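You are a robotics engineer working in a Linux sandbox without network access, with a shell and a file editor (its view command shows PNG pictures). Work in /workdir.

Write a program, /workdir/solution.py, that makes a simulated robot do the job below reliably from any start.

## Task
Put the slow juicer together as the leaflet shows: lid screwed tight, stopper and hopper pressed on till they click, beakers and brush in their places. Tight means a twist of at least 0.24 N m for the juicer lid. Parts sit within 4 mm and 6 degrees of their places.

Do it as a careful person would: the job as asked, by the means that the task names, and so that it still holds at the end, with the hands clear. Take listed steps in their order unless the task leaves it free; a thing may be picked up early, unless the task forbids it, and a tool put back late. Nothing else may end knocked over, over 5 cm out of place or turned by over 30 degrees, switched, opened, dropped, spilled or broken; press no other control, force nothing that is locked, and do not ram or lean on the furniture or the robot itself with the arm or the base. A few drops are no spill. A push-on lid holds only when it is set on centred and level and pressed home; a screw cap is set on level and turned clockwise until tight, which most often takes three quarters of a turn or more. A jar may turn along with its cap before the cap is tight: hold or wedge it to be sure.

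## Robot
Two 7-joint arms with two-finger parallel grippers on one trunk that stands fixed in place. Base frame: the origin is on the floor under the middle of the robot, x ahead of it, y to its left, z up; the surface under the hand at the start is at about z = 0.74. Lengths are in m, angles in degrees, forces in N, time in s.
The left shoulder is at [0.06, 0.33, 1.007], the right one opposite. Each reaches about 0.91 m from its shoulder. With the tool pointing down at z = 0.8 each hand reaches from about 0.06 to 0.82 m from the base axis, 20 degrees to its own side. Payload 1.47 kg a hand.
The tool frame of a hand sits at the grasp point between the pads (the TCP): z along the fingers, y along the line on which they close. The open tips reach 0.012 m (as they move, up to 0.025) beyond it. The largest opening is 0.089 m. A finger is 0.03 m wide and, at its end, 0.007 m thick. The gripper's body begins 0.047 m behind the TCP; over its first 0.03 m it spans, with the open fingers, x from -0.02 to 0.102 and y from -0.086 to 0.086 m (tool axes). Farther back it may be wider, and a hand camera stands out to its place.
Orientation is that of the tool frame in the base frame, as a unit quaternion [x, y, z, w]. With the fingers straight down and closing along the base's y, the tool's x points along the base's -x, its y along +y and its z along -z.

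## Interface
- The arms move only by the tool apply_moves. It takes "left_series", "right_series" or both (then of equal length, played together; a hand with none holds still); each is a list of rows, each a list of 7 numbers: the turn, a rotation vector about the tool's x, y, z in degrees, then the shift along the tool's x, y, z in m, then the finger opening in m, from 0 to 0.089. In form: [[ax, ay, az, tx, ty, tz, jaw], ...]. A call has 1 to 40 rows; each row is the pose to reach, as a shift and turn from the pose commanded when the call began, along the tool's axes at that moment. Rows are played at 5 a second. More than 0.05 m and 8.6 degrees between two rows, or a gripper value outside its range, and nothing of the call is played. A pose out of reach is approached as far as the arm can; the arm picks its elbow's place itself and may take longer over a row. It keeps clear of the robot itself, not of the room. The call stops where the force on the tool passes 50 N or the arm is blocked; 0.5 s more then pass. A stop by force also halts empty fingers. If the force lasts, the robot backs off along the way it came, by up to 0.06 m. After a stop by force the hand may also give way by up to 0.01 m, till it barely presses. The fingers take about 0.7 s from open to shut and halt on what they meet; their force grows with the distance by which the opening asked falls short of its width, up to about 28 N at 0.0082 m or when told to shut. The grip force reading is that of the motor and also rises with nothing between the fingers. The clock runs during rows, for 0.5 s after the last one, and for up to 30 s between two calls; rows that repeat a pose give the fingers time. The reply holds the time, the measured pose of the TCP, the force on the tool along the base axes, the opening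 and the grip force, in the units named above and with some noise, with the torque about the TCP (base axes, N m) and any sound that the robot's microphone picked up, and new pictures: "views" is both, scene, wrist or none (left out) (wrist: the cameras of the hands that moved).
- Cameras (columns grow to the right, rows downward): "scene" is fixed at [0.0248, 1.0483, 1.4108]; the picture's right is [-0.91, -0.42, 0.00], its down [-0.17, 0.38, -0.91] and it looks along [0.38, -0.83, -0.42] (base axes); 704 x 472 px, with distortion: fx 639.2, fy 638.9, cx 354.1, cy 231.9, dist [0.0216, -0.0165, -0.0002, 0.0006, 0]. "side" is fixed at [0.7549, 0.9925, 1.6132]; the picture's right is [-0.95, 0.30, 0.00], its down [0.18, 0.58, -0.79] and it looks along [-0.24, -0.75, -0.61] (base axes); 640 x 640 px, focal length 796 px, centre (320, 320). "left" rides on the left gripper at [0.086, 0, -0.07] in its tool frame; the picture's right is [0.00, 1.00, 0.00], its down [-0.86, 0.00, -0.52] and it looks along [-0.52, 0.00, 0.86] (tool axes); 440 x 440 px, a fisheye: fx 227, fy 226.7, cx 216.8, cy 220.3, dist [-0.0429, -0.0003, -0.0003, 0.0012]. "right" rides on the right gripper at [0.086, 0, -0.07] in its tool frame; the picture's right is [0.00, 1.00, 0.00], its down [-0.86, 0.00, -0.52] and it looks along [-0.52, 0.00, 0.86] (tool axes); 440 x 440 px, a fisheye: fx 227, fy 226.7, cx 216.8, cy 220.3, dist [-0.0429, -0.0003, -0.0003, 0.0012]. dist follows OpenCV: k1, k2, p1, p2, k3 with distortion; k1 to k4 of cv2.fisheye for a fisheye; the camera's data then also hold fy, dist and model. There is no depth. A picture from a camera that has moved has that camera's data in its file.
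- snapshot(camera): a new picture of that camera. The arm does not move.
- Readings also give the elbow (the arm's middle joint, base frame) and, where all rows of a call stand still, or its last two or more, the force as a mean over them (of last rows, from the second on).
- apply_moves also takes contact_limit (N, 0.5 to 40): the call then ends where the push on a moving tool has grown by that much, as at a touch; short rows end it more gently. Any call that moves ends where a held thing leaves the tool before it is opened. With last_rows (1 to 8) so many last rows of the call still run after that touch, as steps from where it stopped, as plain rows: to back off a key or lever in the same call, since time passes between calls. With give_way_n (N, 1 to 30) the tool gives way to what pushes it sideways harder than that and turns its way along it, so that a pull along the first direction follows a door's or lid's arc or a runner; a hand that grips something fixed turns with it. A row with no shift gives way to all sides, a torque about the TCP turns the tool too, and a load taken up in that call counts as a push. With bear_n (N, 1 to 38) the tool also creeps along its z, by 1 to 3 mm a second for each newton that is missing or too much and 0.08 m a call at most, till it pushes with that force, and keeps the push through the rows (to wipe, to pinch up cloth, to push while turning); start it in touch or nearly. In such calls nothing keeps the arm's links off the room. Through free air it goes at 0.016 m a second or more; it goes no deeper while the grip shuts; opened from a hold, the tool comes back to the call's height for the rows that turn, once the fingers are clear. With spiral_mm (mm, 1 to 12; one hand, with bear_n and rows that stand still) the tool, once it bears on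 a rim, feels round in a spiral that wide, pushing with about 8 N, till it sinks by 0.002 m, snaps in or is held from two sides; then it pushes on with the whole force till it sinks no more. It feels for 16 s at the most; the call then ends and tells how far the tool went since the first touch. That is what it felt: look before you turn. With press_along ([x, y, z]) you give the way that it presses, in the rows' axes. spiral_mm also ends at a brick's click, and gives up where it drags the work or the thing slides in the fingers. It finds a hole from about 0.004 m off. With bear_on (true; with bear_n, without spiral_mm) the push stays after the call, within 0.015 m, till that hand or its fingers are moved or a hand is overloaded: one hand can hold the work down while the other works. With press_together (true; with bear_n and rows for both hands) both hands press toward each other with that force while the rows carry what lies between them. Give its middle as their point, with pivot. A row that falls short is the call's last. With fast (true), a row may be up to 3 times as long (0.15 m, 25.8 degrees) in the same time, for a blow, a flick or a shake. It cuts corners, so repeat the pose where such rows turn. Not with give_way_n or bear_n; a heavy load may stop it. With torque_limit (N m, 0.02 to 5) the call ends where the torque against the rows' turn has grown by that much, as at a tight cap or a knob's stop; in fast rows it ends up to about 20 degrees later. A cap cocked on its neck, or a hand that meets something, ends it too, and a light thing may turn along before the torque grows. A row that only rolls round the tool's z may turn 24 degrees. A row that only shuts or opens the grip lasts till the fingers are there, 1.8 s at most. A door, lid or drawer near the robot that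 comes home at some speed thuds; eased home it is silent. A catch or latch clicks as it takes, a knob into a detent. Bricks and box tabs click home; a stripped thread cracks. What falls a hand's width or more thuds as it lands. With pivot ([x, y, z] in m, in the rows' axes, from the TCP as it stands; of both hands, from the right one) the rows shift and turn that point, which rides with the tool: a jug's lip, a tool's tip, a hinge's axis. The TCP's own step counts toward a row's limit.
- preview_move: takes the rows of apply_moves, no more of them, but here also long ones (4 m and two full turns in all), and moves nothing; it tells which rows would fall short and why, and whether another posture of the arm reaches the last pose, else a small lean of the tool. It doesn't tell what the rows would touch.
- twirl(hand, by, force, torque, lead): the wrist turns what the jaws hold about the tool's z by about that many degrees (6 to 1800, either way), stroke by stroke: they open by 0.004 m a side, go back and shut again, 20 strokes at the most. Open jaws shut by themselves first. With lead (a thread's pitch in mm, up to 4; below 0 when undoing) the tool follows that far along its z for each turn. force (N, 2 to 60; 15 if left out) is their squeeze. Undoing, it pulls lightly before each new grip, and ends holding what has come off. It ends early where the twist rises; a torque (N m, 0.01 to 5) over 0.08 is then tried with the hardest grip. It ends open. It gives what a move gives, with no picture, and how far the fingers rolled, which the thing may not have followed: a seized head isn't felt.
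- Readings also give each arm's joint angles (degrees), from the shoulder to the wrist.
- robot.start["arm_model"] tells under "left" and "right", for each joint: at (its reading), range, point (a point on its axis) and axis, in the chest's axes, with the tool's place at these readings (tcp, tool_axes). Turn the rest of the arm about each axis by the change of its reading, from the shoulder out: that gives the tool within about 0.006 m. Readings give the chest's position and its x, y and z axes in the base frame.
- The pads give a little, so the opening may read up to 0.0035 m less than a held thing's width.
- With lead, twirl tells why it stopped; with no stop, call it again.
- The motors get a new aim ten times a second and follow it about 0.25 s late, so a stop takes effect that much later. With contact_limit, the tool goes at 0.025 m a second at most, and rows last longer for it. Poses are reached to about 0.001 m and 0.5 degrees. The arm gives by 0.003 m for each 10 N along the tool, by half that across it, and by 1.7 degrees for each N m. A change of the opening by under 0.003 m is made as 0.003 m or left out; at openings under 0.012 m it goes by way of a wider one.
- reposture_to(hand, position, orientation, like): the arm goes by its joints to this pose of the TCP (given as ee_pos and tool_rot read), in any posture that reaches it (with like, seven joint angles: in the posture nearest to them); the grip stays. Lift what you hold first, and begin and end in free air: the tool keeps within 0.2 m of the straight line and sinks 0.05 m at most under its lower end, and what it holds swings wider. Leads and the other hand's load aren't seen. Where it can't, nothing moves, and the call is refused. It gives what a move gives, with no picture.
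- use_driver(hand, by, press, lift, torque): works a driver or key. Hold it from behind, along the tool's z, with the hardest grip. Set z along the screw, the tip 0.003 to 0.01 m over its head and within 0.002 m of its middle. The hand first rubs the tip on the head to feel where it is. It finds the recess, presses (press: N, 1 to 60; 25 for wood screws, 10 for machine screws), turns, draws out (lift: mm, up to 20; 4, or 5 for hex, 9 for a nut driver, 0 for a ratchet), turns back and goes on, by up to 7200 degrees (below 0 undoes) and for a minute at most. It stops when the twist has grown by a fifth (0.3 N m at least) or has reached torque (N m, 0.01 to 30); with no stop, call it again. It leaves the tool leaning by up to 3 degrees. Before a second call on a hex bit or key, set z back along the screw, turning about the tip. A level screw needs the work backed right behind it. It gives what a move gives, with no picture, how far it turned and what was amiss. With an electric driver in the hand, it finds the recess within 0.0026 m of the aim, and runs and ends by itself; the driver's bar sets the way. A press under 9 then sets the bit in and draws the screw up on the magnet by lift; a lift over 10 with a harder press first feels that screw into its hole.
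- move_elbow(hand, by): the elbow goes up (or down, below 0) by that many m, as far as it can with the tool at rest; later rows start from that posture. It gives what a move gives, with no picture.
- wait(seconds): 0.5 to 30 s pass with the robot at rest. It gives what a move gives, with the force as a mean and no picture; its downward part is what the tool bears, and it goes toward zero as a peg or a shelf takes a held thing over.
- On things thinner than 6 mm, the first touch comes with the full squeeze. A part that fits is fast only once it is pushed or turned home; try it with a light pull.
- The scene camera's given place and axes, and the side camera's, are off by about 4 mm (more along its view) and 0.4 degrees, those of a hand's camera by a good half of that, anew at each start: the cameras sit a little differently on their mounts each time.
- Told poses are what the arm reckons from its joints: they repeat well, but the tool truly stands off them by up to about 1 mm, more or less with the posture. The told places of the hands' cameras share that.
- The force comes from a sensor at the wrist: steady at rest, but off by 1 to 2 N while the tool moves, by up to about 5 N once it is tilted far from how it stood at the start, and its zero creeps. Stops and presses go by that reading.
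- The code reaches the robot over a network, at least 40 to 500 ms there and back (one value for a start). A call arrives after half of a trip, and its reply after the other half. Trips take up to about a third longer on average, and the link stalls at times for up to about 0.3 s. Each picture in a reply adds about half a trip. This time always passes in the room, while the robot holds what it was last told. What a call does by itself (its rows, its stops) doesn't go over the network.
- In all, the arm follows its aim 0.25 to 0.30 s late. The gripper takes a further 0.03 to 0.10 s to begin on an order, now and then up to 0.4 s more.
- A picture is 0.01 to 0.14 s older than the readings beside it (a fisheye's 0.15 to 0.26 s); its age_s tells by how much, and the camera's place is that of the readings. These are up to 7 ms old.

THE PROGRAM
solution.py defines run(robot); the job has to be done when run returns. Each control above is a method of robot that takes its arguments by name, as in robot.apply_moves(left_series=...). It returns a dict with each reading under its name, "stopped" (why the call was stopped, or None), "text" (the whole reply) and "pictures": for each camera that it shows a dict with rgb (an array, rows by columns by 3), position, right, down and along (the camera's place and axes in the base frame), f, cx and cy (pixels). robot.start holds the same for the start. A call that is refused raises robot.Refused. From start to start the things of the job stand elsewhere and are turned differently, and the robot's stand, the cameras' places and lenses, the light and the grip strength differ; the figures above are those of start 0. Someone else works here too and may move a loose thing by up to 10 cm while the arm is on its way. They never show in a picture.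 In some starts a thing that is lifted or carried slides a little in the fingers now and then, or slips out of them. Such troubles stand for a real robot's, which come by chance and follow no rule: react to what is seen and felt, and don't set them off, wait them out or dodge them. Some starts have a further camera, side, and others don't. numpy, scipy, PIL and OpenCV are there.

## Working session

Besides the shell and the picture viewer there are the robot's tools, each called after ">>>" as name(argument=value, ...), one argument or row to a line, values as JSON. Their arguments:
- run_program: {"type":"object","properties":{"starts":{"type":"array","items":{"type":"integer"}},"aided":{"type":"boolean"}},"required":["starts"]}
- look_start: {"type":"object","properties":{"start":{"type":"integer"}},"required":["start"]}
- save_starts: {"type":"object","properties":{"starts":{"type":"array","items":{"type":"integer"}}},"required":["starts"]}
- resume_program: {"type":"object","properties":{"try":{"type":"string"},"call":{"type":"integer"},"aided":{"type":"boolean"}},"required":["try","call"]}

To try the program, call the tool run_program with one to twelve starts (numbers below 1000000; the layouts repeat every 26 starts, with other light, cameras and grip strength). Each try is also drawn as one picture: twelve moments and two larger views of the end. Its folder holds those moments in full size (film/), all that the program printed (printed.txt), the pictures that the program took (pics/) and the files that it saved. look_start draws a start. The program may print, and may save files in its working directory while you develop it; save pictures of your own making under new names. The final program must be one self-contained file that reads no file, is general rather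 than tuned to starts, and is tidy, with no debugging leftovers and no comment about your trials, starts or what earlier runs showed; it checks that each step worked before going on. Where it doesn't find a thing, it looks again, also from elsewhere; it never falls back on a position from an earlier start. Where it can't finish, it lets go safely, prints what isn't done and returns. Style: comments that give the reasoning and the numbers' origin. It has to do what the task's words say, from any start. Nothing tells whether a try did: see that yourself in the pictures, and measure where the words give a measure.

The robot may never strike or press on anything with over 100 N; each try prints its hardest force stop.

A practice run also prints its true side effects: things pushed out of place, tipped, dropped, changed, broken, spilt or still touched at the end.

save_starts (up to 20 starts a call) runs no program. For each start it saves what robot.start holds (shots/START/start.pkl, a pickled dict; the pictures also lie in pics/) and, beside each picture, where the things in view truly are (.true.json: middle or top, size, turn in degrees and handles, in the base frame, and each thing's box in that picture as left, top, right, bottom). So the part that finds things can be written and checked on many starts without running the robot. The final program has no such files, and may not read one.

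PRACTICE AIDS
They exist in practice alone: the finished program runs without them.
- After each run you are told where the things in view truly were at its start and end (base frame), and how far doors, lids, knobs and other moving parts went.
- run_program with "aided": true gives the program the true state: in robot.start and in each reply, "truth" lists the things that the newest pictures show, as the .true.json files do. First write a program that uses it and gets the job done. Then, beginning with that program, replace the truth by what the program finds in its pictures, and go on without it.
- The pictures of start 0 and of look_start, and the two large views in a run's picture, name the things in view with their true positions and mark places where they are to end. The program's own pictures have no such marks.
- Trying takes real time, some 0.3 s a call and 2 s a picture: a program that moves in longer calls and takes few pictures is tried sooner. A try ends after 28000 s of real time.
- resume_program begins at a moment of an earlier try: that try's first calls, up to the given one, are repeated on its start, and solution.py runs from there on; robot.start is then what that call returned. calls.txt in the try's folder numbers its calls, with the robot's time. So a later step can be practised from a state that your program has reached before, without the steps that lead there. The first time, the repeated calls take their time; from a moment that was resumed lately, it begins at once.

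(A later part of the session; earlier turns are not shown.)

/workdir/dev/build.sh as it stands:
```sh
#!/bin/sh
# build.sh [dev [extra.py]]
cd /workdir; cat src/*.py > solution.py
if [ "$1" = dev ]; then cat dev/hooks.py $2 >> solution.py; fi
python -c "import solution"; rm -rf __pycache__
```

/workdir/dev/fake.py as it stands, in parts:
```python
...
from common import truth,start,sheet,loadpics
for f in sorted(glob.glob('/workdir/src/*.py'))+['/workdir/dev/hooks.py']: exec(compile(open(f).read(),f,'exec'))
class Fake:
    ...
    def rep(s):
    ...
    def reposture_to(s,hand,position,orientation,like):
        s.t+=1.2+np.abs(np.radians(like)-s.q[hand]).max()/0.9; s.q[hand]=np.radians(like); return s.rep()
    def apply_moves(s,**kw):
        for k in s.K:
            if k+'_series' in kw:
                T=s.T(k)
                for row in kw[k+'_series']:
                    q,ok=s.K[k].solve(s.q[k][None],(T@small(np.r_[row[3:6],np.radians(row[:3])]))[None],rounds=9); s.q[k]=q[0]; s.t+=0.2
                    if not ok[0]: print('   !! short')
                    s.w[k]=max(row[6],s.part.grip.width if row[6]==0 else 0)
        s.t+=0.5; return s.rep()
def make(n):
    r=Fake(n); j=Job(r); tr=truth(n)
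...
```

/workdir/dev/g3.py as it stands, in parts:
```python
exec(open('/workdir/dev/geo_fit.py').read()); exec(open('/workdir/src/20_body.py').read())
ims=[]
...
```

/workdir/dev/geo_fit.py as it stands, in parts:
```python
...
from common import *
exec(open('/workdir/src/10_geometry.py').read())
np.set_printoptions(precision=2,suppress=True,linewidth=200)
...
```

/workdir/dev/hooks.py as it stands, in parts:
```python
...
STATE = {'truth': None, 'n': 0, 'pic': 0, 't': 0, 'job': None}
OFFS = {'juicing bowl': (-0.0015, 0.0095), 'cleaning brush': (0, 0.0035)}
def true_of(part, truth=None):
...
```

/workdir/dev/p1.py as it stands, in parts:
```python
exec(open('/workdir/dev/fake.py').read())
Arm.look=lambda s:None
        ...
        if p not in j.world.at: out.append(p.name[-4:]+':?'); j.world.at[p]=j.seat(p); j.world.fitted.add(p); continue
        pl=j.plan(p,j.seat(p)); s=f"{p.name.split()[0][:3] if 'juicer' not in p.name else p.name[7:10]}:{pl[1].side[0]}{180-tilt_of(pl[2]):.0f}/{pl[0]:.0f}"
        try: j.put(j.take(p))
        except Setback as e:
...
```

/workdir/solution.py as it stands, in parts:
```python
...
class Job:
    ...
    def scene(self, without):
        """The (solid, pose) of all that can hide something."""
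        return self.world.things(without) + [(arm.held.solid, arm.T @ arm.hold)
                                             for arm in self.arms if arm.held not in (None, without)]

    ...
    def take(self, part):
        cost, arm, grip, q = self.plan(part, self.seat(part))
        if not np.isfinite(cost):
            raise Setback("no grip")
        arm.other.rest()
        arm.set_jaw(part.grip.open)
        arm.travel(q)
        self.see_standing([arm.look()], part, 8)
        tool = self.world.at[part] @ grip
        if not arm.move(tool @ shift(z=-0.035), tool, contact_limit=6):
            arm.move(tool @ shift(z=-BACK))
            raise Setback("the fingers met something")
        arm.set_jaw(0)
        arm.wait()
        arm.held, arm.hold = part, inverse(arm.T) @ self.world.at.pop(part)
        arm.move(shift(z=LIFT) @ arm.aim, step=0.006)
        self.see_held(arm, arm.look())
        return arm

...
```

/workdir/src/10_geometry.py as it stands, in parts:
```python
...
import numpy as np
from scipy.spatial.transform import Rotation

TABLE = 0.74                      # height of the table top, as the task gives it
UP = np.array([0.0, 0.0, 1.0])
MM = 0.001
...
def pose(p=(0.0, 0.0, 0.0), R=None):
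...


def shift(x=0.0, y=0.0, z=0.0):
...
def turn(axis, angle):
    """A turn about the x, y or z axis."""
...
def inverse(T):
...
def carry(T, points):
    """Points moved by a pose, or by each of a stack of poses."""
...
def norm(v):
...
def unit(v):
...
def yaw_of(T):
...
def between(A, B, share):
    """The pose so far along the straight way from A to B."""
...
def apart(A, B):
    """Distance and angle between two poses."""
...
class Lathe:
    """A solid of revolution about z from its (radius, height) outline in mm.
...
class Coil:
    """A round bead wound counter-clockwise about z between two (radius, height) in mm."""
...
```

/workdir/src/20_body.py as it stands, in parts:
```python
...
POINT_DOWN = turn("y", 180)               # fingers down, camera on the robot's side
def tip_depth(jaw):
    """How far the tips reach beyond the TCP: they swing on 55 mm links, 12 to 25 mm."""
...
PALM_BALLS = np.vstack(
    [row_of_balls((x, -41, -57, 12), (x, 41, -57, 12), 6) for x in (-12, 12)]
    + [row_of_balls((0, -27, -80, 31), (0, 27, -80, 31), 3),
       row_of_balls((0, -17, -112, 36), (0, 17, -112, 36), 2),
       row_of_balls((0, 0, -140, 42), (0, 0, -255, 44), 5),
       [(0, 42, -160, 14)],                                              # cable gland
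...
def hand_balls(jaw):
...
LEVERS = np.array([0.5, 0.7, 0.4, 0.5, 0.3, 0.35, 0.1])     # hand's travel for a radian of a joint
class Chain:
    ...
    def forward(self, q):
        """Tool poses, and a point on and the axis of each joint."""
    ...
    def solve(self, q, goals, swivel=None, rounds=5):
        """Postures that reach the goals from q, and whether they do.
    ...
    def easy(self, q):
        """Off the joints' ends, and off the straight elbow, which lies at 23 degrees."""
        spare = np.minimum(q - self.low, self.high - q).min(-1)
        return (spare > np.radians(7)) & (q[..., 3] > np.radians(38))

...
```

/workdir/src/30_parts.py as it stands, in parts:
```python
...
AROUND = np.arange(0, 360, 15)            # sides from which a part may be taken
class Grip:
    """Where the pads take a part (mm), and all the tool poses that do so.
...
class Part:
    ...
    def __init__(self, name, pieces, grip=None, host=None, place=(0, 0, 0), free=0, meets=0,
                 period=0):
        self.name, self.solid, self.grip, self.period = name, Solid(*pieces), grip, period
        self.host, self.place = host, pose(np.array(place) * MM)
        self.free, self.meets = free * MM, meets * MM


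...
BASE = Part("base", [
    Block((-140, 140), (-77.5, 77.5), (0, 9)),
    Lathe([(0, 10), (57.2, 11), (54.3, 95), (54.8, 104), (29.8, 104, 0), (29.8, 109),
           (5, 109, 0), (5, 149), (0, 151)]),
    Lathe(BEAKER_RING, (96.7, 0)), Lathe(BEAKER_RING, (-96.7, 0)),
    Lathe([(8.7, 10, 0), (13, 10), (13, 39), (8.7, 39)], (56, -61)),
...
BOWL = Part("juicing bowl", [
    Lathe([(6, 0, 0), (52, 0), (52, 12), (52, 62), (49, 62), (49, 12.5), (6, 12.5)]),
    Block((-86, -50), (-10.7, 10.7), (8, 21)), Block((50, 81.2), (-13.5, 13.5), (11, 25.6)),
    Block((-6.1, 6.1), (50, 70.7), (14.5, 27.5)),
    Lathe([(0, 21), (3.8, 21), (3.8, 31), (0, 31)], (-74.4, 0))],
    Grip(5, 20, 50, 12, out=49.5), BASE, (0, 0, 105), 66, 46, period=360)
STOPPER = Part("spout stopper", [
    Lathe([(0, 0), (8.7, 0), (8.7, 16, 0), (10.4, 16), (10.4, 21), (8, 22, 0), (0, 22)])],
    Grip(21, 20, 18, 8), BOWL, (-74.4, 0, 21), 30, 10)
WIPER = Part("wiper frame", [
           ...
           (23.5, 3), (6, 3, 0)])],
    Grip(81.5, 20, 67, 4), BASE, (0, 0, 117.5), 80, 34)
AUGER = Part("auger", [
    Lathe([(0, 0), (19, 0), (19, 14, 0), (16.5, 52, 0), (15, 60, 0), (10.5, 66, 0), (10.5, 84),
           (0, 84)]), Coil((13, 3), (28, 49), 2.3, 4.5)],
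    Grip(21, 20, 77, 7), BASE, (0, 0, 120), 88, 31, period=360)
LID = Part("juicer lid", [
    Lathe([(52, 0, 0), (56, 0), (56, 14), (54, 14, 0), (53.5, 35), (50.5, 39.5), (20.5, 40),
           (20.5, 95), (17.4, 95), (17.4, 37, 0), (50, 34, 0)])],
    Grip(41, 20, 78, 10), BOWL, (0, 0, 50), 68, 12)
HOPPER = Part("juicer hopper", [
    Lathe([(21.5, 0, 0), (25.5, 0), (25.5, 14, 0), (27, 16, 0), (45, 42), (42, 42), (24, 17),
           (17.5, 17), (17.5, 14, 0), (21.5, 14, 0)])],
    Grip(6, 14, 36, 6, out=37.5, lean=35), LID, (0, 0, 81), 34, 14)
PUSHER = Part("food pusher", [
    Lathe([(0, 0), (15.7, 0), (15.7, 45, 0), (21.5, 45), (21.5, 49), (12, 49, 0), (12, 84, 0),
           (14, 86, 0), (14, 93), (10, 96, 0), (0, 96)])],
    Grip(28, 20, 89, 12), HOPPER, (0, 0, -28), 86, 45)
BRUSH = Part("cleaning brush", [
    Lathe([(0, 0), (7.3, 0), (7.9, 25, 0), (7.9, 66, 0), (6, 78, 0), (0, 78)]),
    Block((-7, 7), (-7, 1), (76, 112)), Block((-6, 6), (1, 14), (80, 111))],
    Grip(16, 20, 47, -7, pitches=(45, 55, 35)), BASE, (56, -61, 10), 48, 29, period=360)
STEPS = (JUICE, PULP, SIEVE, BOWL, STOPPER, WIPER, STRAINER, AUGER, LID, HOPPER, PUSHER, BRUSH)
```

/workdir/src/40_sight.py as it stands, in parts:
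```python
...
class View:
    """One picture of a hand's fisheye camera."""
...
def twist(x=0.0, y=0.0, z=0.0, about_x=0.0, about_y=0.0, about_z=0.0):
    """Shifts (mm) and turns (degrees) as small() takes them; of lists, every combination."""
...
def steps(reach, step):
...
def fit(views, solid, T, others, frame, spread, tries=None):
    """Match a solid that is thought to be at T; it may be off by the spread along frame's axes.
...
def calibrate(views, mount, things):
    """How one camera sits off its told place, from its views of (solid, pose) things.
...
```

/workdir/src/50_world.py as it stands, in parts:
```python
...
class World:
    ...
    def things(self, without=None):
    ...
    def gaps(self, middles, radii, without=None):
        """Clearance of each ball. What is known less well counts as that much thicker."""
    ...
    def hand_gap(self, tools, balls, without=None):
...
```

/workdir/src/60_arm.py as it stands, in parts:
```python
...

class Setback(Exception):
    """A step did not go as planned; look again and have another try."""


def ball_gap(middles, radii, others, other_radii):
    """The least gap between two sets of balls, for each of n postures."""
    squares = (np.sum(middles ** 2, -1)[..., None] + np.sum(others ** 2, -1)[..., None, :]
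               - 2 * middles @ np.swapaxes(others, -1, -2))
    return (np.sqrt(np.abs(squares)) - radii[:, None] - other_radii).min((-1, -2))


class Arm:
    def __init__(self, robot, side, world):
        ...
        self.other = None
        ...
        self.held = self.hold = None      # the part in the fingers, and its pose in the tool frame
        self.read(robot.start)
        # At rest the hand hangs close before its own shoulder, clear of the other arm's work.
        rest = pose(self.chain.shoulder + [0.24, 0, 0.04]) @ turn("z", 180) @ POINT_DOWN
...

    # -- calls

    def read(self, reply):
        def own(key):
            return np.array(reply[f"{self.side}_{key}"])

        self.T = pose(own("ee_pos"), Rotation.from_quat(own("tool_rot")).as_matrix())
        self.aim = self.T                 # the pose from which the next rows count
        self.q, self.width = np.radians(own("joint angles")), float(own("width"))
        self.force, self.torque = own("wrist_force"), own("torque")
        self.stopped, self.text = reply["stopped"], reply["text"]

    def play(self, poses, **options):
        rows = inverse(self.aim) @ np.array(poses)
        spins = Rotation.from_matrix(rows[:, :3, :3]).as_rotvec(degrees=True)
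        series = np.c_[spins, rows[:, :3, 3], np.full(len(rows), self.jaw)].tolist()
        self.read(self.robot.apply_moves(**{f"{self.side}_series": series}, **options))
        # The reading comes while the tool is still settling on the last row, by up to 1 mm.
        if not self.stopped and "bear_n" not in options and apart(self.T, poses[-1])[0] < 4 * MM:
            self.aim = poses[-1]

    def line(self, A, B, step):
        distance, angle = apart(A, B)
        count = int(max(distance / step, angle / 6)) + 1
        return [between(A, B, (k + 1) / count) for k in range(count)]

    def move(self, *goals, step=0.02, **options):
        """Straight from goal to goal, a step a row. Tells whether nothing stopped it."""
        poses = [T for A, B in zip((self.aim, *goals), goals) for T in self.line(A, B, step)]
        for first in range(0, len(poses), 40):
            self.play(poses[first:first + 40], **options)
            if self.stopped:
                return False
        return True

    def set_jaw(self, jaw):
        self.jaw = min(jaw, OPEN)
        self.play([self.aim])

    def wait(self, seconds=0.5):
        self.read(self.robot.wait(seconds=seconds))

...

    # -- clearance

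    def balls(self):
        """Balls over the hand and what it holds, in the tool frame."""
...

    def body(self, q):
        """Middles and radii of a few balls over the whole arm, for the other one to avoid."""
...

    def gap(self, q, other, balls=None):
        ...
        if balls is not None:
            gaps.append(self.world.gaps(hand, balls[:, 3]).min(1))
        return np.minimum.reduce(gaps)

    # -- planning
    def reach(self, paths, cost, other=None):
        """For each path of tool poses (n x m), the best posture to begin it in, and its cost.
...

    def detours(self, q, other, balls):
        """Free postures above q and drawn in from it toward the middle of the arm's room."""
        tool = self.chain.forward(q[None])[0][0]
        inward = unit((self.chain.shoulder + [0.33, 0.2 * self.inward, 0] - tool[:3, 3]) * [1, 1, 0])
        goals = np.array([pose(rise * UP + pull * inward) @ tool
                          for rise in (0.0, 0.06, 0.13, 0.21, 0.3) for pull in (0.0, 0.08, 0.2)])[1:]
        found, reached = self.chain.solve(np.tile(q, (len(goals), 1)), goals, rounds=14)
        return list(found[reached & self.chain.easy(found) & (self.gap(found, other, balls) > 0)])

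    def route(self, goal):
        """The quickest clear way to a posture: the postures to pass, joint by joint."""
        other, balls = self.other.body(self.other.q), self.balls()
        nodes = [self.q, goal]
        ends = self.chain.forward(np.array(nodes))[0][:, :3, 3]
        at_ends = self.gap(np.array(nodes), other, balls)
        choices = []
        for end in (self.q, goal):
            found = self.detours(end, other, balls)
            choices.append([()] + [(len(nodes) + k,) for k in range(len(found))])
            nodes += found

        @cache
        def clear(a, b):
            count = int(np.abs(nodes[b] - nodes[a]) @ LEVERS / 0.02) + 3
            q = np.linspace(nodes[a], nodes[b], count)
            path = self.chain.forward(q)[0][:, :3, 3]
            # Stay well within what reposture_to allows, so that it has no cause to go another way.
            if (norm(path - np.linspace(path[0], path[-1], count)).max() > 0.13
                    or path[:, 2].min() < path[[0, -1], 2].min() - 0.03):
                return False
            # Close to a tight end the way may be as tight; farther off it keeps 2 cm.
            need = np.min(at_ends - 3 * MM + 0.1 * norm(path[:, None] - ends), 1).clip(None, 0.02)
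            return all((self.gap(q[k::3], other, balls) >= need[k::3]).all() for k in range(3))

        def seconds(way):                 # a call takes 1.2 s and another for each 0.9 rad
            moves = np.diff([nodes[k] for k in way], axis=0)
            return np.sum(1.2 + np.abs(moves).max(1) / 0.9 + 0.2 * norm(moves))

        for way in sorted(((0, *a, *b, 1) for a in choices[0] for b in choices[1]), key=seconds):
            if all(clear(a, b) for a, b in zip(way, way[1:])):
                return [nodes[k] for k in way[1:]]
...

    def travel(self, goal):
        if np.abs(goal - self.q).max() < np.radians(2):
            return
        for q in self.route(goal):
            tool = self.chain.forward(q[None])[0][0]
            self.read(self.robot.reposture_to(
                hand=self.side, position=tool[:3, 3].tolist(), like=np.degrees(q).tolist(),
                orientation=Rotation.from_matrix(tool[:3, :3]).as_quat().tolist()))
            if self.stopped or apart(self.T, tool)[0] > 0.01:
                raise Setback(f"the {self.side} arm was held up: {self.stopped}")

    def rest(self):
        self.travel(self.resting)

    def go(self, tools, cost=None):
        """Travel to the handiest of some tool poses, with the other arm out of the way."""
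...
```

View /workdir/v/a.png

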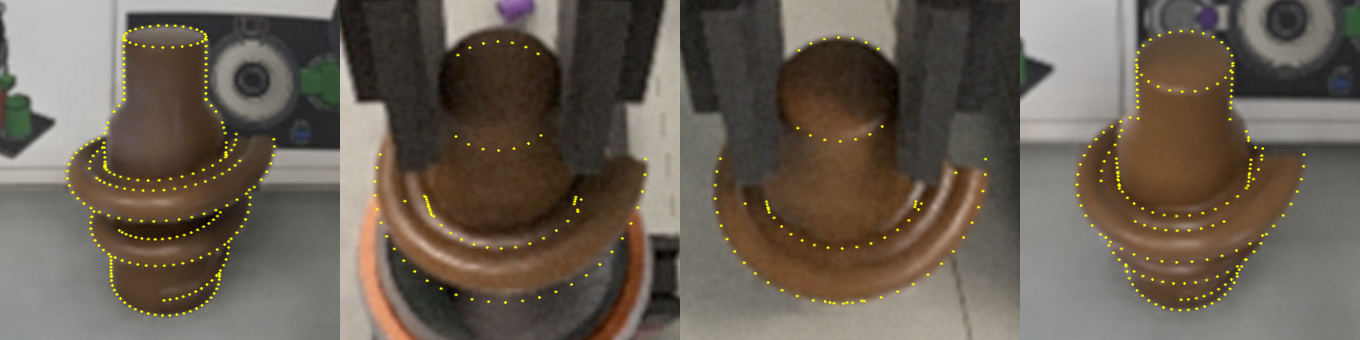

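```bash
cd /workdir && python - <<'E'
p='src/30_parts.py'; s=open(p).read()
s=s.replace("""    Lathe([(0, 0), (19, 0), (19, 14, 0), (16.5, 52, 0), (15, 60, 0), (10.5, 66, 0), (10.5, 84),
           (0, 84)]), Coil((13, 3), (28, 49), 2.3, 4.5)],
    Grip(21, 20, 77, 7), BASE, (0, 0, 120), 88, 31, period=360)""",
"""    Lathe([(0, 0), (18.9, 0), (18.1, 14, 0), (17.3, 54.5, 0), (15.7, 59.5, 0), (11, 65.5, 0),
           (10.5, 84), (0, 84)]),
    Coil((16, 9.8), (27.2, 54.3), 2.25, 3.7), Coil((10.5, 11.3), (22.2, 55.8), 2.25, 2.2)],
    Grip(22, 20, 77, 7), BASE, (0, 0, 121), 87, 30, period=360)""")
s=s.replace("Grip(41, 20, 78, 10), BOWL, (0, 0, 50), 68, 12)","Grip(42, 20, 78, 10), BOWL, (0, 0, 50), 68, 14, proud=4.5)")
s=s.replace("BOWL, (-74.4, 0, 21), 30, 10)","BOWL, (-74.4, 0, 21), 30, 10, proud=2)")
s=s.replace("LID, (0, 0, 81), 34, 14)","LID, (0, 0, 81), 34, 14, proud=2)")
s=s.replace("""                 period=0):""","""                 proud=0, period=0):""").replace("self.free, self.meets = free * MM, meets * MM","self.free, self.meets, self.proud = free * MM, meets * MM, proud * MM")
open(p,'w').write(s)

p='src/60_arm.py'; s=open(p).read()
a=s.index("    # -- calls"); b=s.index("    # -- clearance")
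s=s[:a]+'''    # -- calls

    def read(self, reply):
        def own(key):
            return np.array(reply[f"{self.side}_{key}"])

        self.T = pose(own("ee_pos"), Rotation.from_quat(own("tool_rot")).as_matrix())
        self.q, self.width = np.radians(own("joint angles")), float(own("width"))
        self.force, self.torque = own("wrist_force"), own("torque")
        self.stopped, self.text = reply["stopped"], reply["text"]

    def call(self, control, aim, **arguments):
        """One call to the robot. aim is the pose that it commands if nothing stops it, if known."""
        try:
            self.read(getattr(self.robot, control)(**arguments))
        except self.robot.Refused as refusal:
            raise Setback(f"{control} was refused: {refusal}") from None
        # Rows count from the commanded pose, which the reading lags by up to 1 mm.
        arrived = aim is not None and not self.stopped and apart(self.T, aim)[0] < 4 * MM
        self.aim = aim if arrived else self.T
        self.clicked |= "click" in self.text
        if self.held and self.width < self.held.grip.width / 3:
            lost, self.held = self.held, None
            raise Setback(f"the {lost.name} slipped out of the fingers")

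    def play(self, poses, **options):
        rows = inverse(self.aim) @ np.array(poses)
        spins = Rotation.from_matrix(rows[:, :3, :3]).as_rotvec(degrees=True)
        series = np.c_[spins, rows[:, :3, 3], np.full(len(rows), self.jaw)].tolist()
        self.call("apply_moves", None if "bear_n" in options else poses[-1],
                  **{f"{self.side}_series": series}, **options)

    def line(self, A, B, step):
        distance, angle = apart(A, B)
        count = int(max(distance / step, angle / 6)) + 1
        return [between(A, B, (k + 1) / count) for k in range(count)]

    def move(self, *goals, step=0.02, **options):
        """Straight from goal to goal, a step a row. Tells whether nothing stopped it."""
        poses = [T for A, B in zip((self.aim, *goals), goals) for T in self.line(A, B, step)]
        for first in range(0, len(poses), 40):
            self.play(poses[first:first + 40], **options)
            if self.stopped:
                return False
        return True

    def bear_down(self, newtons, **options):
        """Press straight down for a second, however the tool leans."""
        self.play([self.aim] * 5, bear_n=newtons, press_along=(-self.aim[2, :3]).tolist(), **options)

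    def set_jaw(self, jaw):
        if jaw != self.jaw:
            self.jaw = jaw
            self.play([self.aim])

    def wait(self):
        self.call("wait", self.aim, seconds=0.5)

    def look(self):
        self.wait()                       # a picture is up to 0.26 s older than its readings
        picture = self.robot.snapshot(camera=self.side)["pictures"][self.side]
        return View(picture, self.mount, self.T, self.width)

'''+s[b:]
s=s.replace("""        self.read(robot.start)
""","""        self.clicked = False
        self.read(robot.start)
        self.aim = self.T                 # the pose from which the next rows count
""")
s=s.replace("""            gaps.append(self.world.gaps(hand, balls[:, 3]).min(1))
""","""            gaps.append(self.world.gaps(hand, balls[:, 3]).min(1))
            gaps.append((hand[..., 2] - balls[:, 3]).min(1) - (CRUISE - 0.035))
""")
s=s.replace("""        if np.abs(goal - self.q).max() < np.radians(2):
            return
""","""        if np.abs(goal - self.q).max() < np.radians(2):
            return
        self.rise()
""")
s=s.replace("""            self.read(self.robot.reposture_to(
                hand=self.side, position=tool[:3, 3].tolist(), like=np.degrees(q).tolist(),
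                orientation=Rotation.from_matrix(tool[:3, :3]).as_quat().tolist()))
""","""            self.call("reposture_to", tool, hand=self.side, position=tool[:3, 3].tolist(),
                      orientation=Rotation.from_matrix(tool[:3, :3]).as_quat().tolist(),
                      like=np.degrees(q).tolist())
""")
s=s.replace("""    def travel(self, goal):
""","""    def rise(self):
        high = aloft(self.aim, self.balls())
        if high[2, 3] > self.aim[2, 3] + 8 * MM:
            self.move(high)

    def travel(self, goal):
""")
s=s.replace('''def ball_gap(''','''def aloft(tools, balls):
    """The tool poses, raised as far as it takes for all the balls to be at cruising height."""
    lowest = (carry(tools, balls[:, :3])[..., 2] - balls[:, 3]).min(-1)
    raised = tools.copy()
    raised[..., 2, 3] += np.maximum(0, CRUISE - lowest)
    return raised


def ball_gap(''')
s=s.replace('''class Setback(Exception):''','''# Loose parts may be moved unseen, so hands travel above the tallest of them, which is 96 mm.
CRUISE = TABLE + 0.115


class Setback(Exception):''')
open(p,'w').write(s)
p='dev/hooks.py'; s=open(p).read()
s=s.replace("'cleaning brush': (0, 0.0035)}","'cleaning brush': (0, 0.0035), 'auger': (0.0005, 0.00085)}")
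open(p,'w').write(s)
E
cat > src/70_job.py <<'E'


# ---------------------------------------------------------------------------
# The job
# ---------------------------------------------------------------------------

BACK = 0.055                              # the hand looks from this far back along its fingers
LIFT = 0.02


def visits(tools, jaw, rise=0.0):
    """For each tool pose a hand's way: down from aloft, in along its fingers, and straight up."""
    back = tools @ shift(z=-BACK)
    return np.stack([aloft(back, hand_balls(jaw)), back, tools, shift(z=rise) @ tools], 1)


def rise_from(part, T):
    """How far a part has to go up from T to travel."""
    return max(CRUISE - carry(T, part.solid.points)[:, 2].min() + 2 * MM, part.free)


class Job:
    def __init__(self, robot):
        self.robot, self.world = robot, World()
        self.left, self.right = self.arms = [Arm(robot, side, self.world) for side in ("left", "right")]
        self.left.other, self.right.other = self.right, self.left

    # -- looking

    def survey(self):
        self.world.wall = -0.49
        views = {}
        for arm in self.arms:
            views[arm] = []
            side = -arm.inward
            for x, y, z, yaw in ((0.42, 0.16, 1.04, 90), (0.44, 0.2, 1.02, 180), (0.62, 0.2, 1.04, 270),
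                                 (0.64, 0.2, 1.02, 45)):
                arm.go([shift(x, side * y, z) @ turn("z", side * yaw) @ POINT_DOWN])
                views[arm].append(arm.look())
        self.find_all(views)
        for arm in self.arms:
            arm.mount = calibrate(views[arm], arm.mount, self.world.things())
        for part in self.world.at:
            self.see_standing(views[self.left] + views[self.right], part)

    def scene(self, without):
        """The (solid, pose) of all that can hide something."""
        return self.world.things(without) + [(arm.held.solid, arm.T @ arm.hold)
                                             for arm in self.arms if arm.held not in (None, without)]

    def see_standing(self, views, part, reach=4):
        T = self.world.at[part]
        turns = 3 if part.period else 0
        seen = fit(views, part.solid, T, self.scene(part), pose(carry(T, part.solid.middle)[0]),
                   twist(reach, reach, about_z=turns),
                   twist(steps(reach, 1), steps(reach, 1), about_z=steps(2 * turns, 1.5)))
        if seen.score > 0.25:
            self.world.at[part] = seen.T
        return seen

    def see_held(self, arm, view):
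        part = arm.held
        turns = 3 if part.period else 0
        seen = fit([view], part.solid, arm.T @ arm.hold, self.scene(part), arm.T @ part.grip.point,
                   twist(1.5, 1, 1, 1, 3, turns), twist(x=steps(4.5, 1.5), z=steps(4.5, 1.5), about_y=steps(9, 1.5),
                                                        about_z=steps(turns, 3)))
        if seen.score > 0.25:
            arm.hold = inverse(arm.T) @ seen.T
        return seen

    def see_fitted(self, views, part):
        T = self.world.at[part]
        turns = 3 if part.period else 0
        seen = fit(views, part.solid, T, self.scene(part), T,
                   twist(1.5, 1.5, 4, 2, 2, turns), twist(z=steps(12, 1), about_z=steps(2 * turns, 1.5)))
        return seen

    # -- planning

    def hand_cost(self, part, paths, jaw, shut):
        """How tight these visits to a part are for the hand; infinite if it has no room."""
        def gap(first, last, opening):
            poses = np.linspace(paths[:, first], paths[:, last], 4, axis=1)
            return self.world.hand_gap(poses, hand_balls(opening), part).min(1)

        fingers = np.minimum.reduce([gap(0, 1, jaw), gap(1, 2, jaw), gap(2, 3, shut)])
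        palm = self.world.hand_gap(paths[:, 2], PALM_BALLS).clip(None, 0.02)
        return np.where((fingers > 0.3 * MM) & (palm > 3 * MM),
                        2 * (1 - fingers.clip(None, 0.01) / 0.01) + 2 * (1 - palm / 0.02), np.inf)

    def grip_visits(self, part, T, tools):
        paths = visits(tools.reshape(-1, 4, 4), part.grip.open, rise_from(part, T))
        return paths, self.hand_cost(part, paths, part.grip.open, part.grip.width)

    def plan(self, part, source, target):
        """The best arm, grip and posture to take a part, so that it can also be put on its target."""
        grips = part.grip.tools
        shape = grips.shape[:2]
        (picks, pick_cost), (puts, put_cost) = (self.grip_visits(part, T, T @ grips) for T in (source, target))
        pick_cost += np.repeat(part.grip.rank, shape[1])
        keeps_turn = (AROUND[:, None] - AROUND) % (part is not BRUSH and part.period or 1) == 0
        plans = []
        for arm in self.arms:
            (q0, cost0), (q1, cost1) = arm.reach(picks, pick_cost), arm.reach(puts[:, ::-1], put_cost)
            cost0 = cost0 + 0.1 * norm(q0 - arm.q)
            q0, q1 = q0.reshape(*shape, 1, 7), q1.reshape(shape[0], 1, -1, 7)
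            cost = cost0.reshape(*shape, 1) + cost1.reshape(shape[0], 1, -1) + 0.2 * norm(q1 - q0)
            cost[:, ~keeps_turn] = np.inf
            style, side, _ = best = np.unravel_index(np.argmin(cost), cost.shape)
            plans.append((cost[best], arm, grips[style, side], q0[style, side, 0]))
        return min(plans, key=lambda plan: plan[0])

    def options(self, paths, cost, arms, other=None):
        """(cost, arm, path's index, first posture) of the paths that these arms can follow, best first."""
        found = []
        for arm in arms:
            q, costs = arm.reach(paths, cost, other)
            costs = costs + 0.1 * norm(q - arm.q)
            found += [(costs[k], arm, k, q[k]) for k in np.flatnonzero(np.isfinite(costs))]
        return sorted(found, key=lambda option: option[0])

    def begin(self, options, jaw):
        """Travel to the beginning of the best of the options."""
        if not options:
            raise Setback("no hand can get at it")
        _, arm, k, q = options[0]
        arm.other.rest()
        arm.set_jaw(jaw)
        arm.travel(q)
        return arm, k

    def seat(self, part):
        return self.world.at[part.host] @ part.place

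    # -- steps

    def enter(self, arm, tool):
        """Bring the open fingers round a part, feeling for the last 35 mm."""
        arm.move(tool @ shift(z=-BACK), tool @ shift(z=-0.035))
        if not arm.move(tool, contact_limit=6):
            arm.move(tool @ shift(z=-BACK))
            raise Setback("the fingers met something")

    def leave(self, arm, jaw):
        arm.held = None
        arm.set_jaw(jaw)
        arm.move(arm.aim @ shift(z=-BACK), step=0.012)

    def take(self, part):
        cost, arm, grip, q = self.plan(part, self.world.at[part], self.seat(part))
        self.begin([(cost, arm, 0, q)] if np.isfinite(cost) else [], part.grip.open)
        self.see_standing([arm.look()], part, 8)
        back = self.world.at[part] @ grip @ shift(z=-BACK)
        if apart(back, arm.aim)[0] > 0.03:
            arm.move(back)
            self.see_standing([arm.look()], part)
        self.enter(arm, self.world.at[part] @ grip)
        arm.set_jaw(0)
        arm.wait()
        rise = rise_from(part, self.world.at[part])
        arm.held, arm.hold = part, inverse(arm.T) @ self.world.at.pop(part)
        high = shift(z=rise) @ arm.aim
        arm.move(shift(z=LIFT) @ arm.aim, step=5 * MM)
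        self.see_held(arm, arm.look())
        arm.move(high, step=0.012)
        return arm

    def put(self, arm):
        part = arm.held
        spins = np.array([turn("z", yaw) for yaw in np.arange(0, 360, part is not BRUSH and part.period or 15)])
        seat = shift(z=part.proud + 2 * MM) @ self.seat(part)
        paths, cost = self.grip_visits(part, seat, seat @ spins @ inverse(arm.hold))
        if part is BRUSH:
            cost += np.array([abs(yaw_of(spin)) for spin in spins]) / 60
        _, best = self.begin(self.options(paths[:, ::-1], cost, [arm]), 0)
        hover = shift(z=part.free) @ paths[best, 2]
        if apart(hover, arm.aim)[0] > 0.01:
            arm.move(hover, step=0.012)
        view = arm.look()
        self.see_held(arm, view)
        self.see_standing([view], part.host, 2)
        tool = self.seat(part) @ spins[best] @ inverse(arm.hold)
        arm.clicked = False
        arm.move(shift(z=part.free - 8 * MM) @ tool)
        if arm.move(shift(z=part.meets + 6 * MM) @ tool, contact_limit=4):
            arm.move(shift(z=-5 * MM) @ tool, step=2 * MM, contact_limit=4)
        arm.wait()
        print("  short", (arm.T[2, 3] - tool[2, 3] - part.proud) / MM)
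        if arm.T[2, 3] - tool[2, 3] > part.proud + 5 * MM:
            arm.bear_down(8, spiral_mm=3)
        T = arm.T @ arm.hold
        self.world.at[part] = shift(*T[:2, 3], self.seat(part)[2, 3] + part.proud) @ turn('z', yaw_of(T))
        self.world.fitted.add(part)
        self.leave(arm, part.grip.open)
        self.see_fitted([arm.look()], part)

    def fingertips(self, part, point, jaw, leans, sides=AROUND):
        """Visits that set the fingertips on a point (mm), turned round a part's axis."""
        tools = np.array([self.world.at[part] @ turn("z", side) @ pose(np.array(point) * MM) @ turn("y", lean)
                          @ turn("z", 180) @ POINT_DOWN @ shift(z=-tip_depth(jaw))
                          for lean in leans for side in sides])
        paths = visits(tools, jaw)
        return paths, self.hand_cost(part, paths, jaw, jaw)

    def touch(self, arm, tool):
        arm.move(shift(z=0.012) @ tool)
        if arm.move(shift(z=-8 * MM) @ tool, step=2 * MM, contact_limit=3):
            self.leave(arm, arm.jaw)
            raise Setback("the fingertips found nothing to press on")

    def press_home(self, arm, part):
        arm.clicked = False
        for newtons in (12, 20, 29, 38):
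            arm.bear_down(newtons)
            if arm.clicked:
                break
        self.world.at[part][2, 3] = self.seat(part)[2, 3]
        self.leave(arm, arm.jaw)

    def press_stopper(self):
        presses, press_cost = self.fingertips(STOPPER, (0, 0, 22), 0, [0])
        holds, hold_cost = self.fingertips(BOWL, (51.5, 0, 62), 0, [20, 30], steps(90, 15))
        hold_cost += np.tile(np.abs(steps(90, 15)) / 45, 2)
        pairs = []
        for presser in self.arms:
            for press in self.options(presses, press_cost, [presser])[:8]:
                pairs += [(press[0] + hold[0], press, hold)
                          for hold in self.options(holds, hold_cost, [presser.other], press[3])[:1]]
        if not pairs:
            raise Setback("no room for both hands")
        _, (_, presser, k, q), hold = min(pairs, key=lambda pair: pair[0])
        holder, j = self.begin([hold], 0)
        presser.set_jaw(0)
        presser.travel(q)
        self.touch(holder, holds[j, 2])
        holder.bear_down(15, bear_on=True)
        self.touch(presser, presses[k, 2])
        self.press_home(presser, STOPPER)
        holder.call("wait", None, seconds=0.5)
        self.leave(holder, 0)
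        self.see_fitted([presser.look()], STOPPER)

    def press_hopper(self):
        presses, cost = self.fingertips(HOPPER, (0, 0, 42), 0.08, [0])
        arm, k = self.begin(self.options(presses, cost, self.arms), 0.08)
        self.see_fitted([arm.look()], HOPPER)
        self.touch(arm, presses[k, 2])
        self.press_home(arm, HOPPER)
        self.see_fitted([arm.look()], HOPPER)

    def screw_lid(self):
        grips = LID.grip.tools[0]
        paths = visits(self.world.at[LID] @ grips, LID.grip.open)
        arm, k = self.begin(self.options(paths, np.zeros(len(paths)), self.arms), LID.grip.open)
        self.see_standing([arm.look()], LID, 2)
        self.enter(arm, self.world.at[LID] @ grips[k])
        arm.call("twirl", None, hand=arm.side, by=900, force=15, torque=0.35, lead=3)
        print(arm.text)
        self.world.at[LID][2, 3] = self.seat(LID)[2, 3]
        arm.jaw = arm.width
        self.leave(arm, LID.grip.open)
        self.see_fitted([arm.look()], LID)

    def fasten(self, part):
        if part is STOPPER:
            self.press_stopper()
        if part is HOPPER:
            self.press_hopper()
        if part is LID:
            self.screw_lid()

    def run(self):
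        self.survey()
        for part in STEPS:
            self.put(self.take(part))
            self.fasten(part)


def run(robot):
    Job(robot).run()
E
python - <<'E'
p='/workdir/dev/fake.py'; s=open(p).read()
s=s.replace("    def apply_moves(s,**kw):","    def twirl(s,**kw): s.t+=15; return s.rep()\n    def apply_moves(s,**kw):")
s=s.replace("s.part.grip.width if row[6]==0 else 0)","s.part.grip.width if row[6]==0 and s.part else 0)")
s=s.replace("        s.t+=0.5; return s.rep()\ndef make","        s.t+=0.5; return dict(s.rep(),stopped='touch' if kw.get('contact_limit')==3 else None,text='click')\ndef make")
open(p,'w').write(s)
p='/workdir/dev/p1.py'; s=open(p).read()
s=s.replace("pl=j.plan(p,j.seat(p))","pl=j.plan(p,j.world.at[p],j.seat(p))").replace("try: j.put(j.take(p))","try: j.put(j.take(p)); r.part=None; j.fasten(p)")
open(p,'w').write(s)
E
(python dev/p1.py 0 4 > /tmp/o1 2>&1 &  python dev/p1.py 5 13 > /tmp/o2 2>&1; wait); cat /tmp/o1 /tmp/o2
```

```text
0 jui:r0/0 pul:r0/0 foa:l0/2 jui:l0/1 spo:l0/2 wip:r0/2 str:r0/2 aug:r15/3 lid:r0/1 hop:l35/0 foo:r30/2 cle:l45/3[no clear way for the left arm] T=330 calls=216 cpu=22
4 jui:l0/0 pul:l15/4 foa:l0/2 jui:l0/1 spo:l0/1[no room for both hands] wip:r0/2 str:l0/inf[no hand can get at it] aug:r15/2 lid:r15/1[no hand can get at it] hop:l35/0[no hand can get at it] foo:r30/2 cle:r55/3[no clear way for the right arm] T=260 calls=182 cpu=24

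5 jui:r0/1 pul:r0/1 foa:l0/3 jui:l0/1 spo:r0/1 wip:r0/2 str:r0/2 aug:r0/1 lid:r0/1 hop:l35/0 foo:r15/1 cle:l45/3 T=367 calls=236 cpu=23

13 jui:r0/0 pul:r0/1 foa:r0/2 jui:l0/1 spo:r0/2 wip:r0/2 str:l0/inf[no hand can get at it] aug:r30/3 lid:r0/0 hop:l35/0 foo:r0/1[no clear way for the right arm] cle:r45/2 T=319 calls=209 cpu=23
```

```bash
cd /workdir && cat > /tmp/r.py <<'E'
exec(open('/workdir/dev/fake.py').read())
Arm.look=lambda s:None
for m in ('see_standing','see_held','see_fitted'): setattr(Job,m,lambda *a:None)
orig=Arm.route
def route(s,goal):
    try: return orig(s,goal)
    except Setback:
        other,balls=s.other.body(s.other.q),s.balls()
        print(np.degrees(s.q).round(),np.degrees(goal).round())
        A=[s.q]+s.detours(s.q,other,balls); B=[goal]+s.detours(goal,other,balls); print(len(A),len(B))
        for a,b in ((A[0],B[0]),(A[-1],B[-1]),(A[0],A[-1]),(B[-1],B[0])):
            q=np.linspace(a,b,12); P=s.chain.forward(q)[0][:,:3,3]
            print(P[[0,-1]].round(2).tolist(),'dev',norm(P-np.linspace(P[0],P[-1],12)).max().round(3),'sink',(P[[0,-1],2].min()-P[:,2].min()).round(3),(s.gap(q,other,balls)*1e3).round())
        raise
Arm.route=route
for n,p in ((0,BRUSH),(4,BRUSH),(13,PUSHER)):
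    r,j=make(n)
    for o in STEPS[:STEPS.index(p)]: j.world.at[o]=j.seat(o); j.world.fitted.add(o)
    r.part=p
    try: j.put(j.take(p))
    except Setback as e: print(e)
E
python /tmp/r.py
```

```text
[  37.  -24.  -17.  129.   -7.   74. -156.] [ 128.   30. -104.  148.   99.   54. -116.]
13 13
[[0.4, 0.23, 1.03], [0.43, 0.06, 0.88]] dev 0.141 sink 0.051 [ 30.  30.  30.  30.  30.  23.   3. -12. -19. -15.   3.  30.]
[[0.4, 0.23, 1.33], [0.39, 0.13, 1.18]] dev 0.171 sink 0.091 [30. 30. 30. 30. 30. 30. 30. 30. 30. 30. 30. 30.]
[[0.4, 0.23, 1.03], [0.4, 0.23, 1.33]] dev 0.048 sink 0.0 [30. 30. 30. 30. 30. 30. 30. 30. 30. 30. 30. 30.]
[[0.39, 0.13, 1.18], [0.43, 0.06, 0.88]] dev 0.045 sink 0.0 [30. 30. 30. 30. 30. 30. 30. 30. 30. 30. 30. 30.]
no clear way for the left arm
[ 67.  31. -18.  92. -18.  81. -47.] [  20.   41.  -15.   80.   73.   66. -111.]
14 14
[[0.45, 0.01, 0.89], [0.71, -0.05, 0.92]] dev 0.092 sink 0.038 [ 30.  12.  -7. -22. -31. -35. -34. -33. -26. -27. -10.  14.]
[[0.37, -0.18, 1.19], [0.51, -0.1, 1.22]] dev 0.094 sink 0.052 [30. 30. 30. 30. 30. 30. 28. 26. 25. 23. 22. 21.]
[[0.45, 0.01, 0.89], [0.37, -0.18, 1.19]] dev 0.035 sink 0.0 [30. 30. 30. 30. 30. 30. 30. 30. 30. 30. 30. 30.]
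[[0.51, -0.1, 1.22], [0.71, -0.05, 0.92]] dev 0.035 sink 0.0 [21. 30. 30. 30. 30. 30.  8.  6.  8.  6.  9. 14.]
no clear way for the right arm
[  13.   48.  -13.   49.   10.   84. -142.] [  33.   24.  -20.   58.    8.   99. -149.]
5 6
[[0.73, -0.25, 0.96], [0.59, -0.13, 1.14]] dev 0.016 sink 0.0 [30. 28. 30. 30. 30. 30. 20.  3. -3. -3.  7. 29.]
[[0.54, -0.18, 1.17], [0.39, -0.13, 1.27]] dev 0.013 sink 0.0 [30. 30. 30. 30. 30. 30. 30. 30. 30. 30. 30. 30.]
[[0.73, -0.25, 0.96], [0.54, -0.18, 1.17]] dev 0.023 sink 0.0 [30. 30. 30. 30. 30. 30. 23. 12.  2. 18. 30. 30.]
[[0.39, -0.13, 1.27], [0.59, -0.13, 1.14]] dev 0.018 sink 0.0 [30. 30. 30. 30. 30. 30. 30. 30. 30. 30. 30. 29.]
no clear way for the right arm
```

```bash
cd /workdir && python - <<'E'
p='src/60_arm.py'; s=open(p).read()
a=s.index("    def detours("); b=s.index("    def rest(self)")
s=s[:a]+'''    def detours(self, q, other, balls):
        """Free postures above q, and drawn in from it toward the shoulder or the table's middle."""
        tool = self.chain.forward(q[None])[0][0]
        pulls = [far * unit((self.chain.shoulder + toward - tool[:3, 3]) * [1, 1, 0])
                 for toward, fars in ((0, (0.0, 0.04, 0.14)), ([0.33, 0.2 * self.inward, 0], (0.08, 0.2)))
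                 for far in fars]
        goals = np.array([pose(rise * UP + pull) @ tool
                          for rise in (0.0, 0.05, 0.12, 0.2, 0.3) for pull in pulls])[1:]
        found, reached = self.chain.solve(np.tile(q, (len(goals), 1)), goals, rounds=14)
        return found[reached & self.chain.easy(found) & (self.gap(found, other, balls) > 0)]

    def legs(self, a, b):
        """The postures that part the way from a to b into calls of reposture_to.

        Each stays well within what that control allows, so it has no cause to go another way.
        """
        path = self.chain.forward(np.linspace(a, b, 15))[0][:, :3, 3]
        if (norm(path - np.linspace(path[0], path[-1], 15)).max() < 0.13
                and path[:, 2].min() > path[[0, -1], 2].min() - 0.03):
            return [b]
        return self.legs(a, (a + b) / 2) + self.legs((a + b) / 2, b)

    def route(self, goal):
        """The quickest clear way to a posture: the postures to pass, joint by joint."""
        other, balls = self.other.body(self.other.q), self.balls()
        nodes = np.vstack([self.q, goal, *(self.detours(q, other, balls) for q in (self.q, goal))])
        ends, at_ends = self.chain.forward(nodes[:2])[0][:, :3, 3], self.gap(nodes[:2], other, balls)

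        @cache
        def clear(a, b):
            q = np.linspace(nodes[a], nodes[b], int(np.abs(nodes[b] - nodes[a]) @ LEVERS / 0.02) + 3)
            path = self.chain.forward(q)[0][:, :3, 3]
            # Close to a tight end the way may be as tight; farther off it keeps 2 cm.
            need = np.min(at_ends.clip(None, 0.012) - 3 * MM + 0.1 * norm(path[:, None] - ends), 1)
            return all((self.gap(q[k::3], other, balls) >= need[k::3].clip(None, 0.02)).all()
                       for k in range(3))

        moves = np.abs(nodes[:, None] - nodes)
        seconds = 1.2 + moves.max(2) / 0.9 + 0.2 * norm(moves)    # 1.2 s a call, 0.9 rad a second
        while (before := dijkstra(seconds, indices=1, return_predecessors=True)[1])[0] >= 0:
            way = [0]
            while way[-1] != 1:
                way.append(before[way[-1]])
            blocked = next(((a, b) for a, b in zip(way, way[1:]) if not clear(a, b)), None)
            if not blocked:
                return [q for a, b in zip(way, way[1:]) for q in self.legs(nodes[a], nodes[b])]
            seconds[blocked] = seconds[blocked[::-1]] = np.inf
        raise Setback(f"no clear way for the {self.side} arm")

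    def rise(self):
        high = aloft(self.aim, self.balls())
        if high[2, 3] > self.aim[2, 3] + 8 * MM:
            self.move(high)

    def travel(self, goal):
        if np.abs(goal - self.q).max() < np.radians(2):
            return
        self.rise()
        for q in self.route(goal):
            tool = self.chain.forward(q[None])[0][0]
            self.call("reposture_to", tool, hand=self.side, position=tool[:3, 3].tolist(),
                      orientation=Rotation.from_matrix(tool[:3, :3]).as_quat().tolist(),
                      like=np.degrees(q).tolist())
            if self.stopped or apart(self.T, tool)[0] > 0.01:
                raise Setback(f"the {self.side} arm was held up: {self.stopped}")

'''+s[b:]
open(p,'w').write(s)
p='src/10_geometry.py'; s=open(p).read()
s=s.replace("from scipy.spatial","from scipy.sparse.csgraph import dijkstra\nfrom scipy.spatial"); open(p,'w').write(s)
p='src/20_body.py'; s=open(p).read()
s=s.replace("np.radians(38)","np.radians(34)"); open(p,'w').write(s)
p='src/30_parts.py'; s=open(p).read()
s=s.replace("Grip(81.5, 20, 67, 4)","Grip(81.5, 20, 67, 4, pitches=(0, 6, 20, 40))")
s+='''

def fingertips(point, jaw, leans, spins, toe=0, sides=AROUND):
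    """Tool poses that set the fingertips on a point (mm) turned round a part, and a rank for each.

    A leaning tool touches with its lower edge, which is toe mm off its middle.
    """
    choices = [(side, lean, spin) for side in sides for lean in leans for spin in spins]
    tools = [turn("z", side) @ pose(np.array(point) * MM) @ turn("y", lean) @ shift(x=-toe * MM * (lean > 0))
             @ turn("z", spin) @ POINT_DOWN @ shift(z=-tip_depth(jaw)) for side, lean, spin in choices]
    return Touches(np.array(tools), np.array([lean / 10 for _, lean, _ in choices]), jaw)


Touches = namedtuple("Touches", "tools rank jaw")
ON_STOPPER = fingertips((0, 0, 22), 0, (0, 15), (90, 270), toe=6)
ON_HOPPER = fingertips((0, 0, 42), 0.08, (0, 10), (0, 180), toe=14)       # both tips on the rim
ON_BOWL = fingertips((51.5, 0, 62), 0, (20, 30, 40), (0, 180), sides=np.arange(-90, 91, 15))
'''
open(p,'w').write(s)
p='src/70_job.py'; s=open(p).read()
s=s.replace("BACK = 0.055","BACK = 0.045")
a=s.index("    def fingertips("); b=s.index("    def touch(")
s=s[:a]+'''    def touch_visits(self, part, touches):
        paths = visits(self.world.at[part] @ touches.tools, touches.jaw)
        return paths, self.hand_cost(part, paths, touches.jaw, touches.jaw) + touches.rank

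'''+s[b:]
s=s.replace("self.fingertips(STOPPER, (0, 0, 22), 0, [0])","self.touch_visits(STOPPER, ON_STOPPER)")
s=s.replace("self.fingertips(BOWL, (51.5, 0, 62), 0, [20, 30], steps(90, 15))","self.touch_visits(BOWL, ON_BOWL)")
s=s.replace("hold_cost += np.tile(np.abs(steps(90, 15)) / 45, 2)","hold_cost -= ON_BOWL.tools[:, 0, 3] / 0.02         # the farther from the stopper, the better")
s=s.replace("self.fingertips(HOPPER, (0, 0, 42), 0.08, [0])","self.touch_visits(HOPPER, ON_HOPPER)")
open(p,'w').write(s)
E
(python dev/p1.py 0 4 1 > /tmp/o1 2>&1 &  python dev/p1.py 5 13 17 > /tmp/o2 2>&1; wait); cat /tmp/o1 /tmp/o2; dev/build.sh dev
```

```text
0 jui:r0/0 pul:r0/0 foa:l0/2 jui:l0/1 spo:l0/2 wip:r0/2 str:r0/2 aug:r15/3 lid:r0/1 hop:l35/0 foo:r30/2 cle:l45/3 T=355 calls=238 cpu=24

4 jui:l0/0 pul:l15/4 foa:l0/2 jui:l0/1 spo:l0/1[no room for both hands] wip:r0/2 str:r6/4 aug:r15/2 lid:r15/1 hop:l35/0 foo:r30/2 cle:r55/3 T=330 calls=224 cpu=26

1 jui:r0/1 pul:r0/1 foa:r0/2 jui:l0/0 spo:r0/1 wip:l0/2 str:r0/2 aug:r15/3 lid:r15/1 hop:l35/0 foo:r15/1 cle:l45/2 T=355 calls=240 cpu=26

5 jui:r0/1 pul:r0/1 foa:l0/3 jui:l0/1 spo:r0/1 wip:r0/2 str:r0/2 aug:r0/1 lid:r0/0 hop:l35/0 foo:r15/1 cle:l45/3 T=363 calls=238 cpu=24

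13 jui:r0/0 pul:r0/1 foa:r0/2 jui:l0/1 spo:r0/2 wip:r0/2 str:r6/4 aug:r30/3 lid:r0/0 hop:l35/0 foo:r0/1 cle:r45/2 T=354 calls=237 cpu=26

17 jui:l0/1 pul:r0/1 foa:r0/2 jui:l0/0 spo:l0/1 wip:r0/2 str:r0/2 aug:r15/4 lid:r0/0 hop:l35/0 foo:l15/1 cle:l45/inf[no hand can get at it] T=326 calls=220 cpu=25
```

>>> run_program(
  starts=[0],
  aided=true,
)

```text
start 0: the program ran to its end; ended at 280 s after 194 calls; force stops 0; side effects: none; picture: runs/014_start0/film.png
truly, at the start (base frame, m): juicer base middle [0.579, -0.039, 0.815], turned -92.0 degrees; juice beaker middle [0.469, 0.188, 0.775], turned -171.0 degrees; pulp beaker middle [0.348, 0.05, 0.775], turned 163.0 degrees; foam sieve middle [0.368, 0.189, 0.753], turned -131.0 degrees; juicing bowl middle [0.626, 0.273, 0.771], turned 99.0 degrees; wiper frame middle [0.383, -0.282, 0.77], turned -125.0 degrees; strainer cone middle [0.543, -0.264, 0.775], turned -95.0 degrees; auger middle [0.723, -0.048, 0.782], turned 81.0 degrees; food pusher middle [0.506, -0.455, 0.788], turned -152.0 degrees; cleaning brush middle [0.445, 0.012, 0.748], turned 20.0 degrees; spout stopper middle [0.763, 0.274, 0.751], turned 85.0 degrees; juicer lid middle [0.738, -0.293, 0.787], turned -92.0 degrees; juicer hopper middle [0.76, 0.185, 0.761], turned 90.0 degrees; feeder flower middle [0.485, 0.415, 0.746], turned -44.0 degrees; bee guard middle [0.555, 0.415, 0.748], turned 90.0 degrees; feeder flower middle [0.485, 0.485, 0.746], turned -67.0 degrees
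truly, at the end (base frame, m): juicer base middle [0.579, -0.039, 0.815], turned -92.0 degrees; juice beaker middle [0.583, 0.055, 0.787], turned 163.0 degrees; pulp beaker middle [0.576, -0.135, 0.787], turned 133.0 degrees; foam sieve middle [0.584, 0.055, 0.817], turned -153.0 degrees; juicing bowl middle [0.59, -0.038, 0.876], turned -92.0 degrees; wiper frame middle [0.306, -0.247, 0.771], turned -103.0 degrees; strainer cone middle [0.543, -0.264, 0.775], turned -95.0 degrees; auger middle [0.723, -0.048, 0.782], turned 81.0 degrees; food pusher middle [0.506, -0.455, 0.788], turned -152.0 degrees; cleaning brush middle [0.445, 0.012, 0.748], turned 20.0 degrees; spout stopper middle [0.583, 0.035, 0.878], turned 104.0 degrees; juicer lid middle [0.738, -0.293, 0.787], turned -92.0 degrees; juicer hopper middle [0.76, 0.185, 0.761], turned 90.0 degrees; feeder flower middle [0.485, 0.415, 0.746], turned -44.0 degrees; feeder flower middle [0.485, 0.485, 0.746], turned -67.0 degrees; bee guard middle [0.555, 0.415, 0.748], turned 90.0 degrees
```

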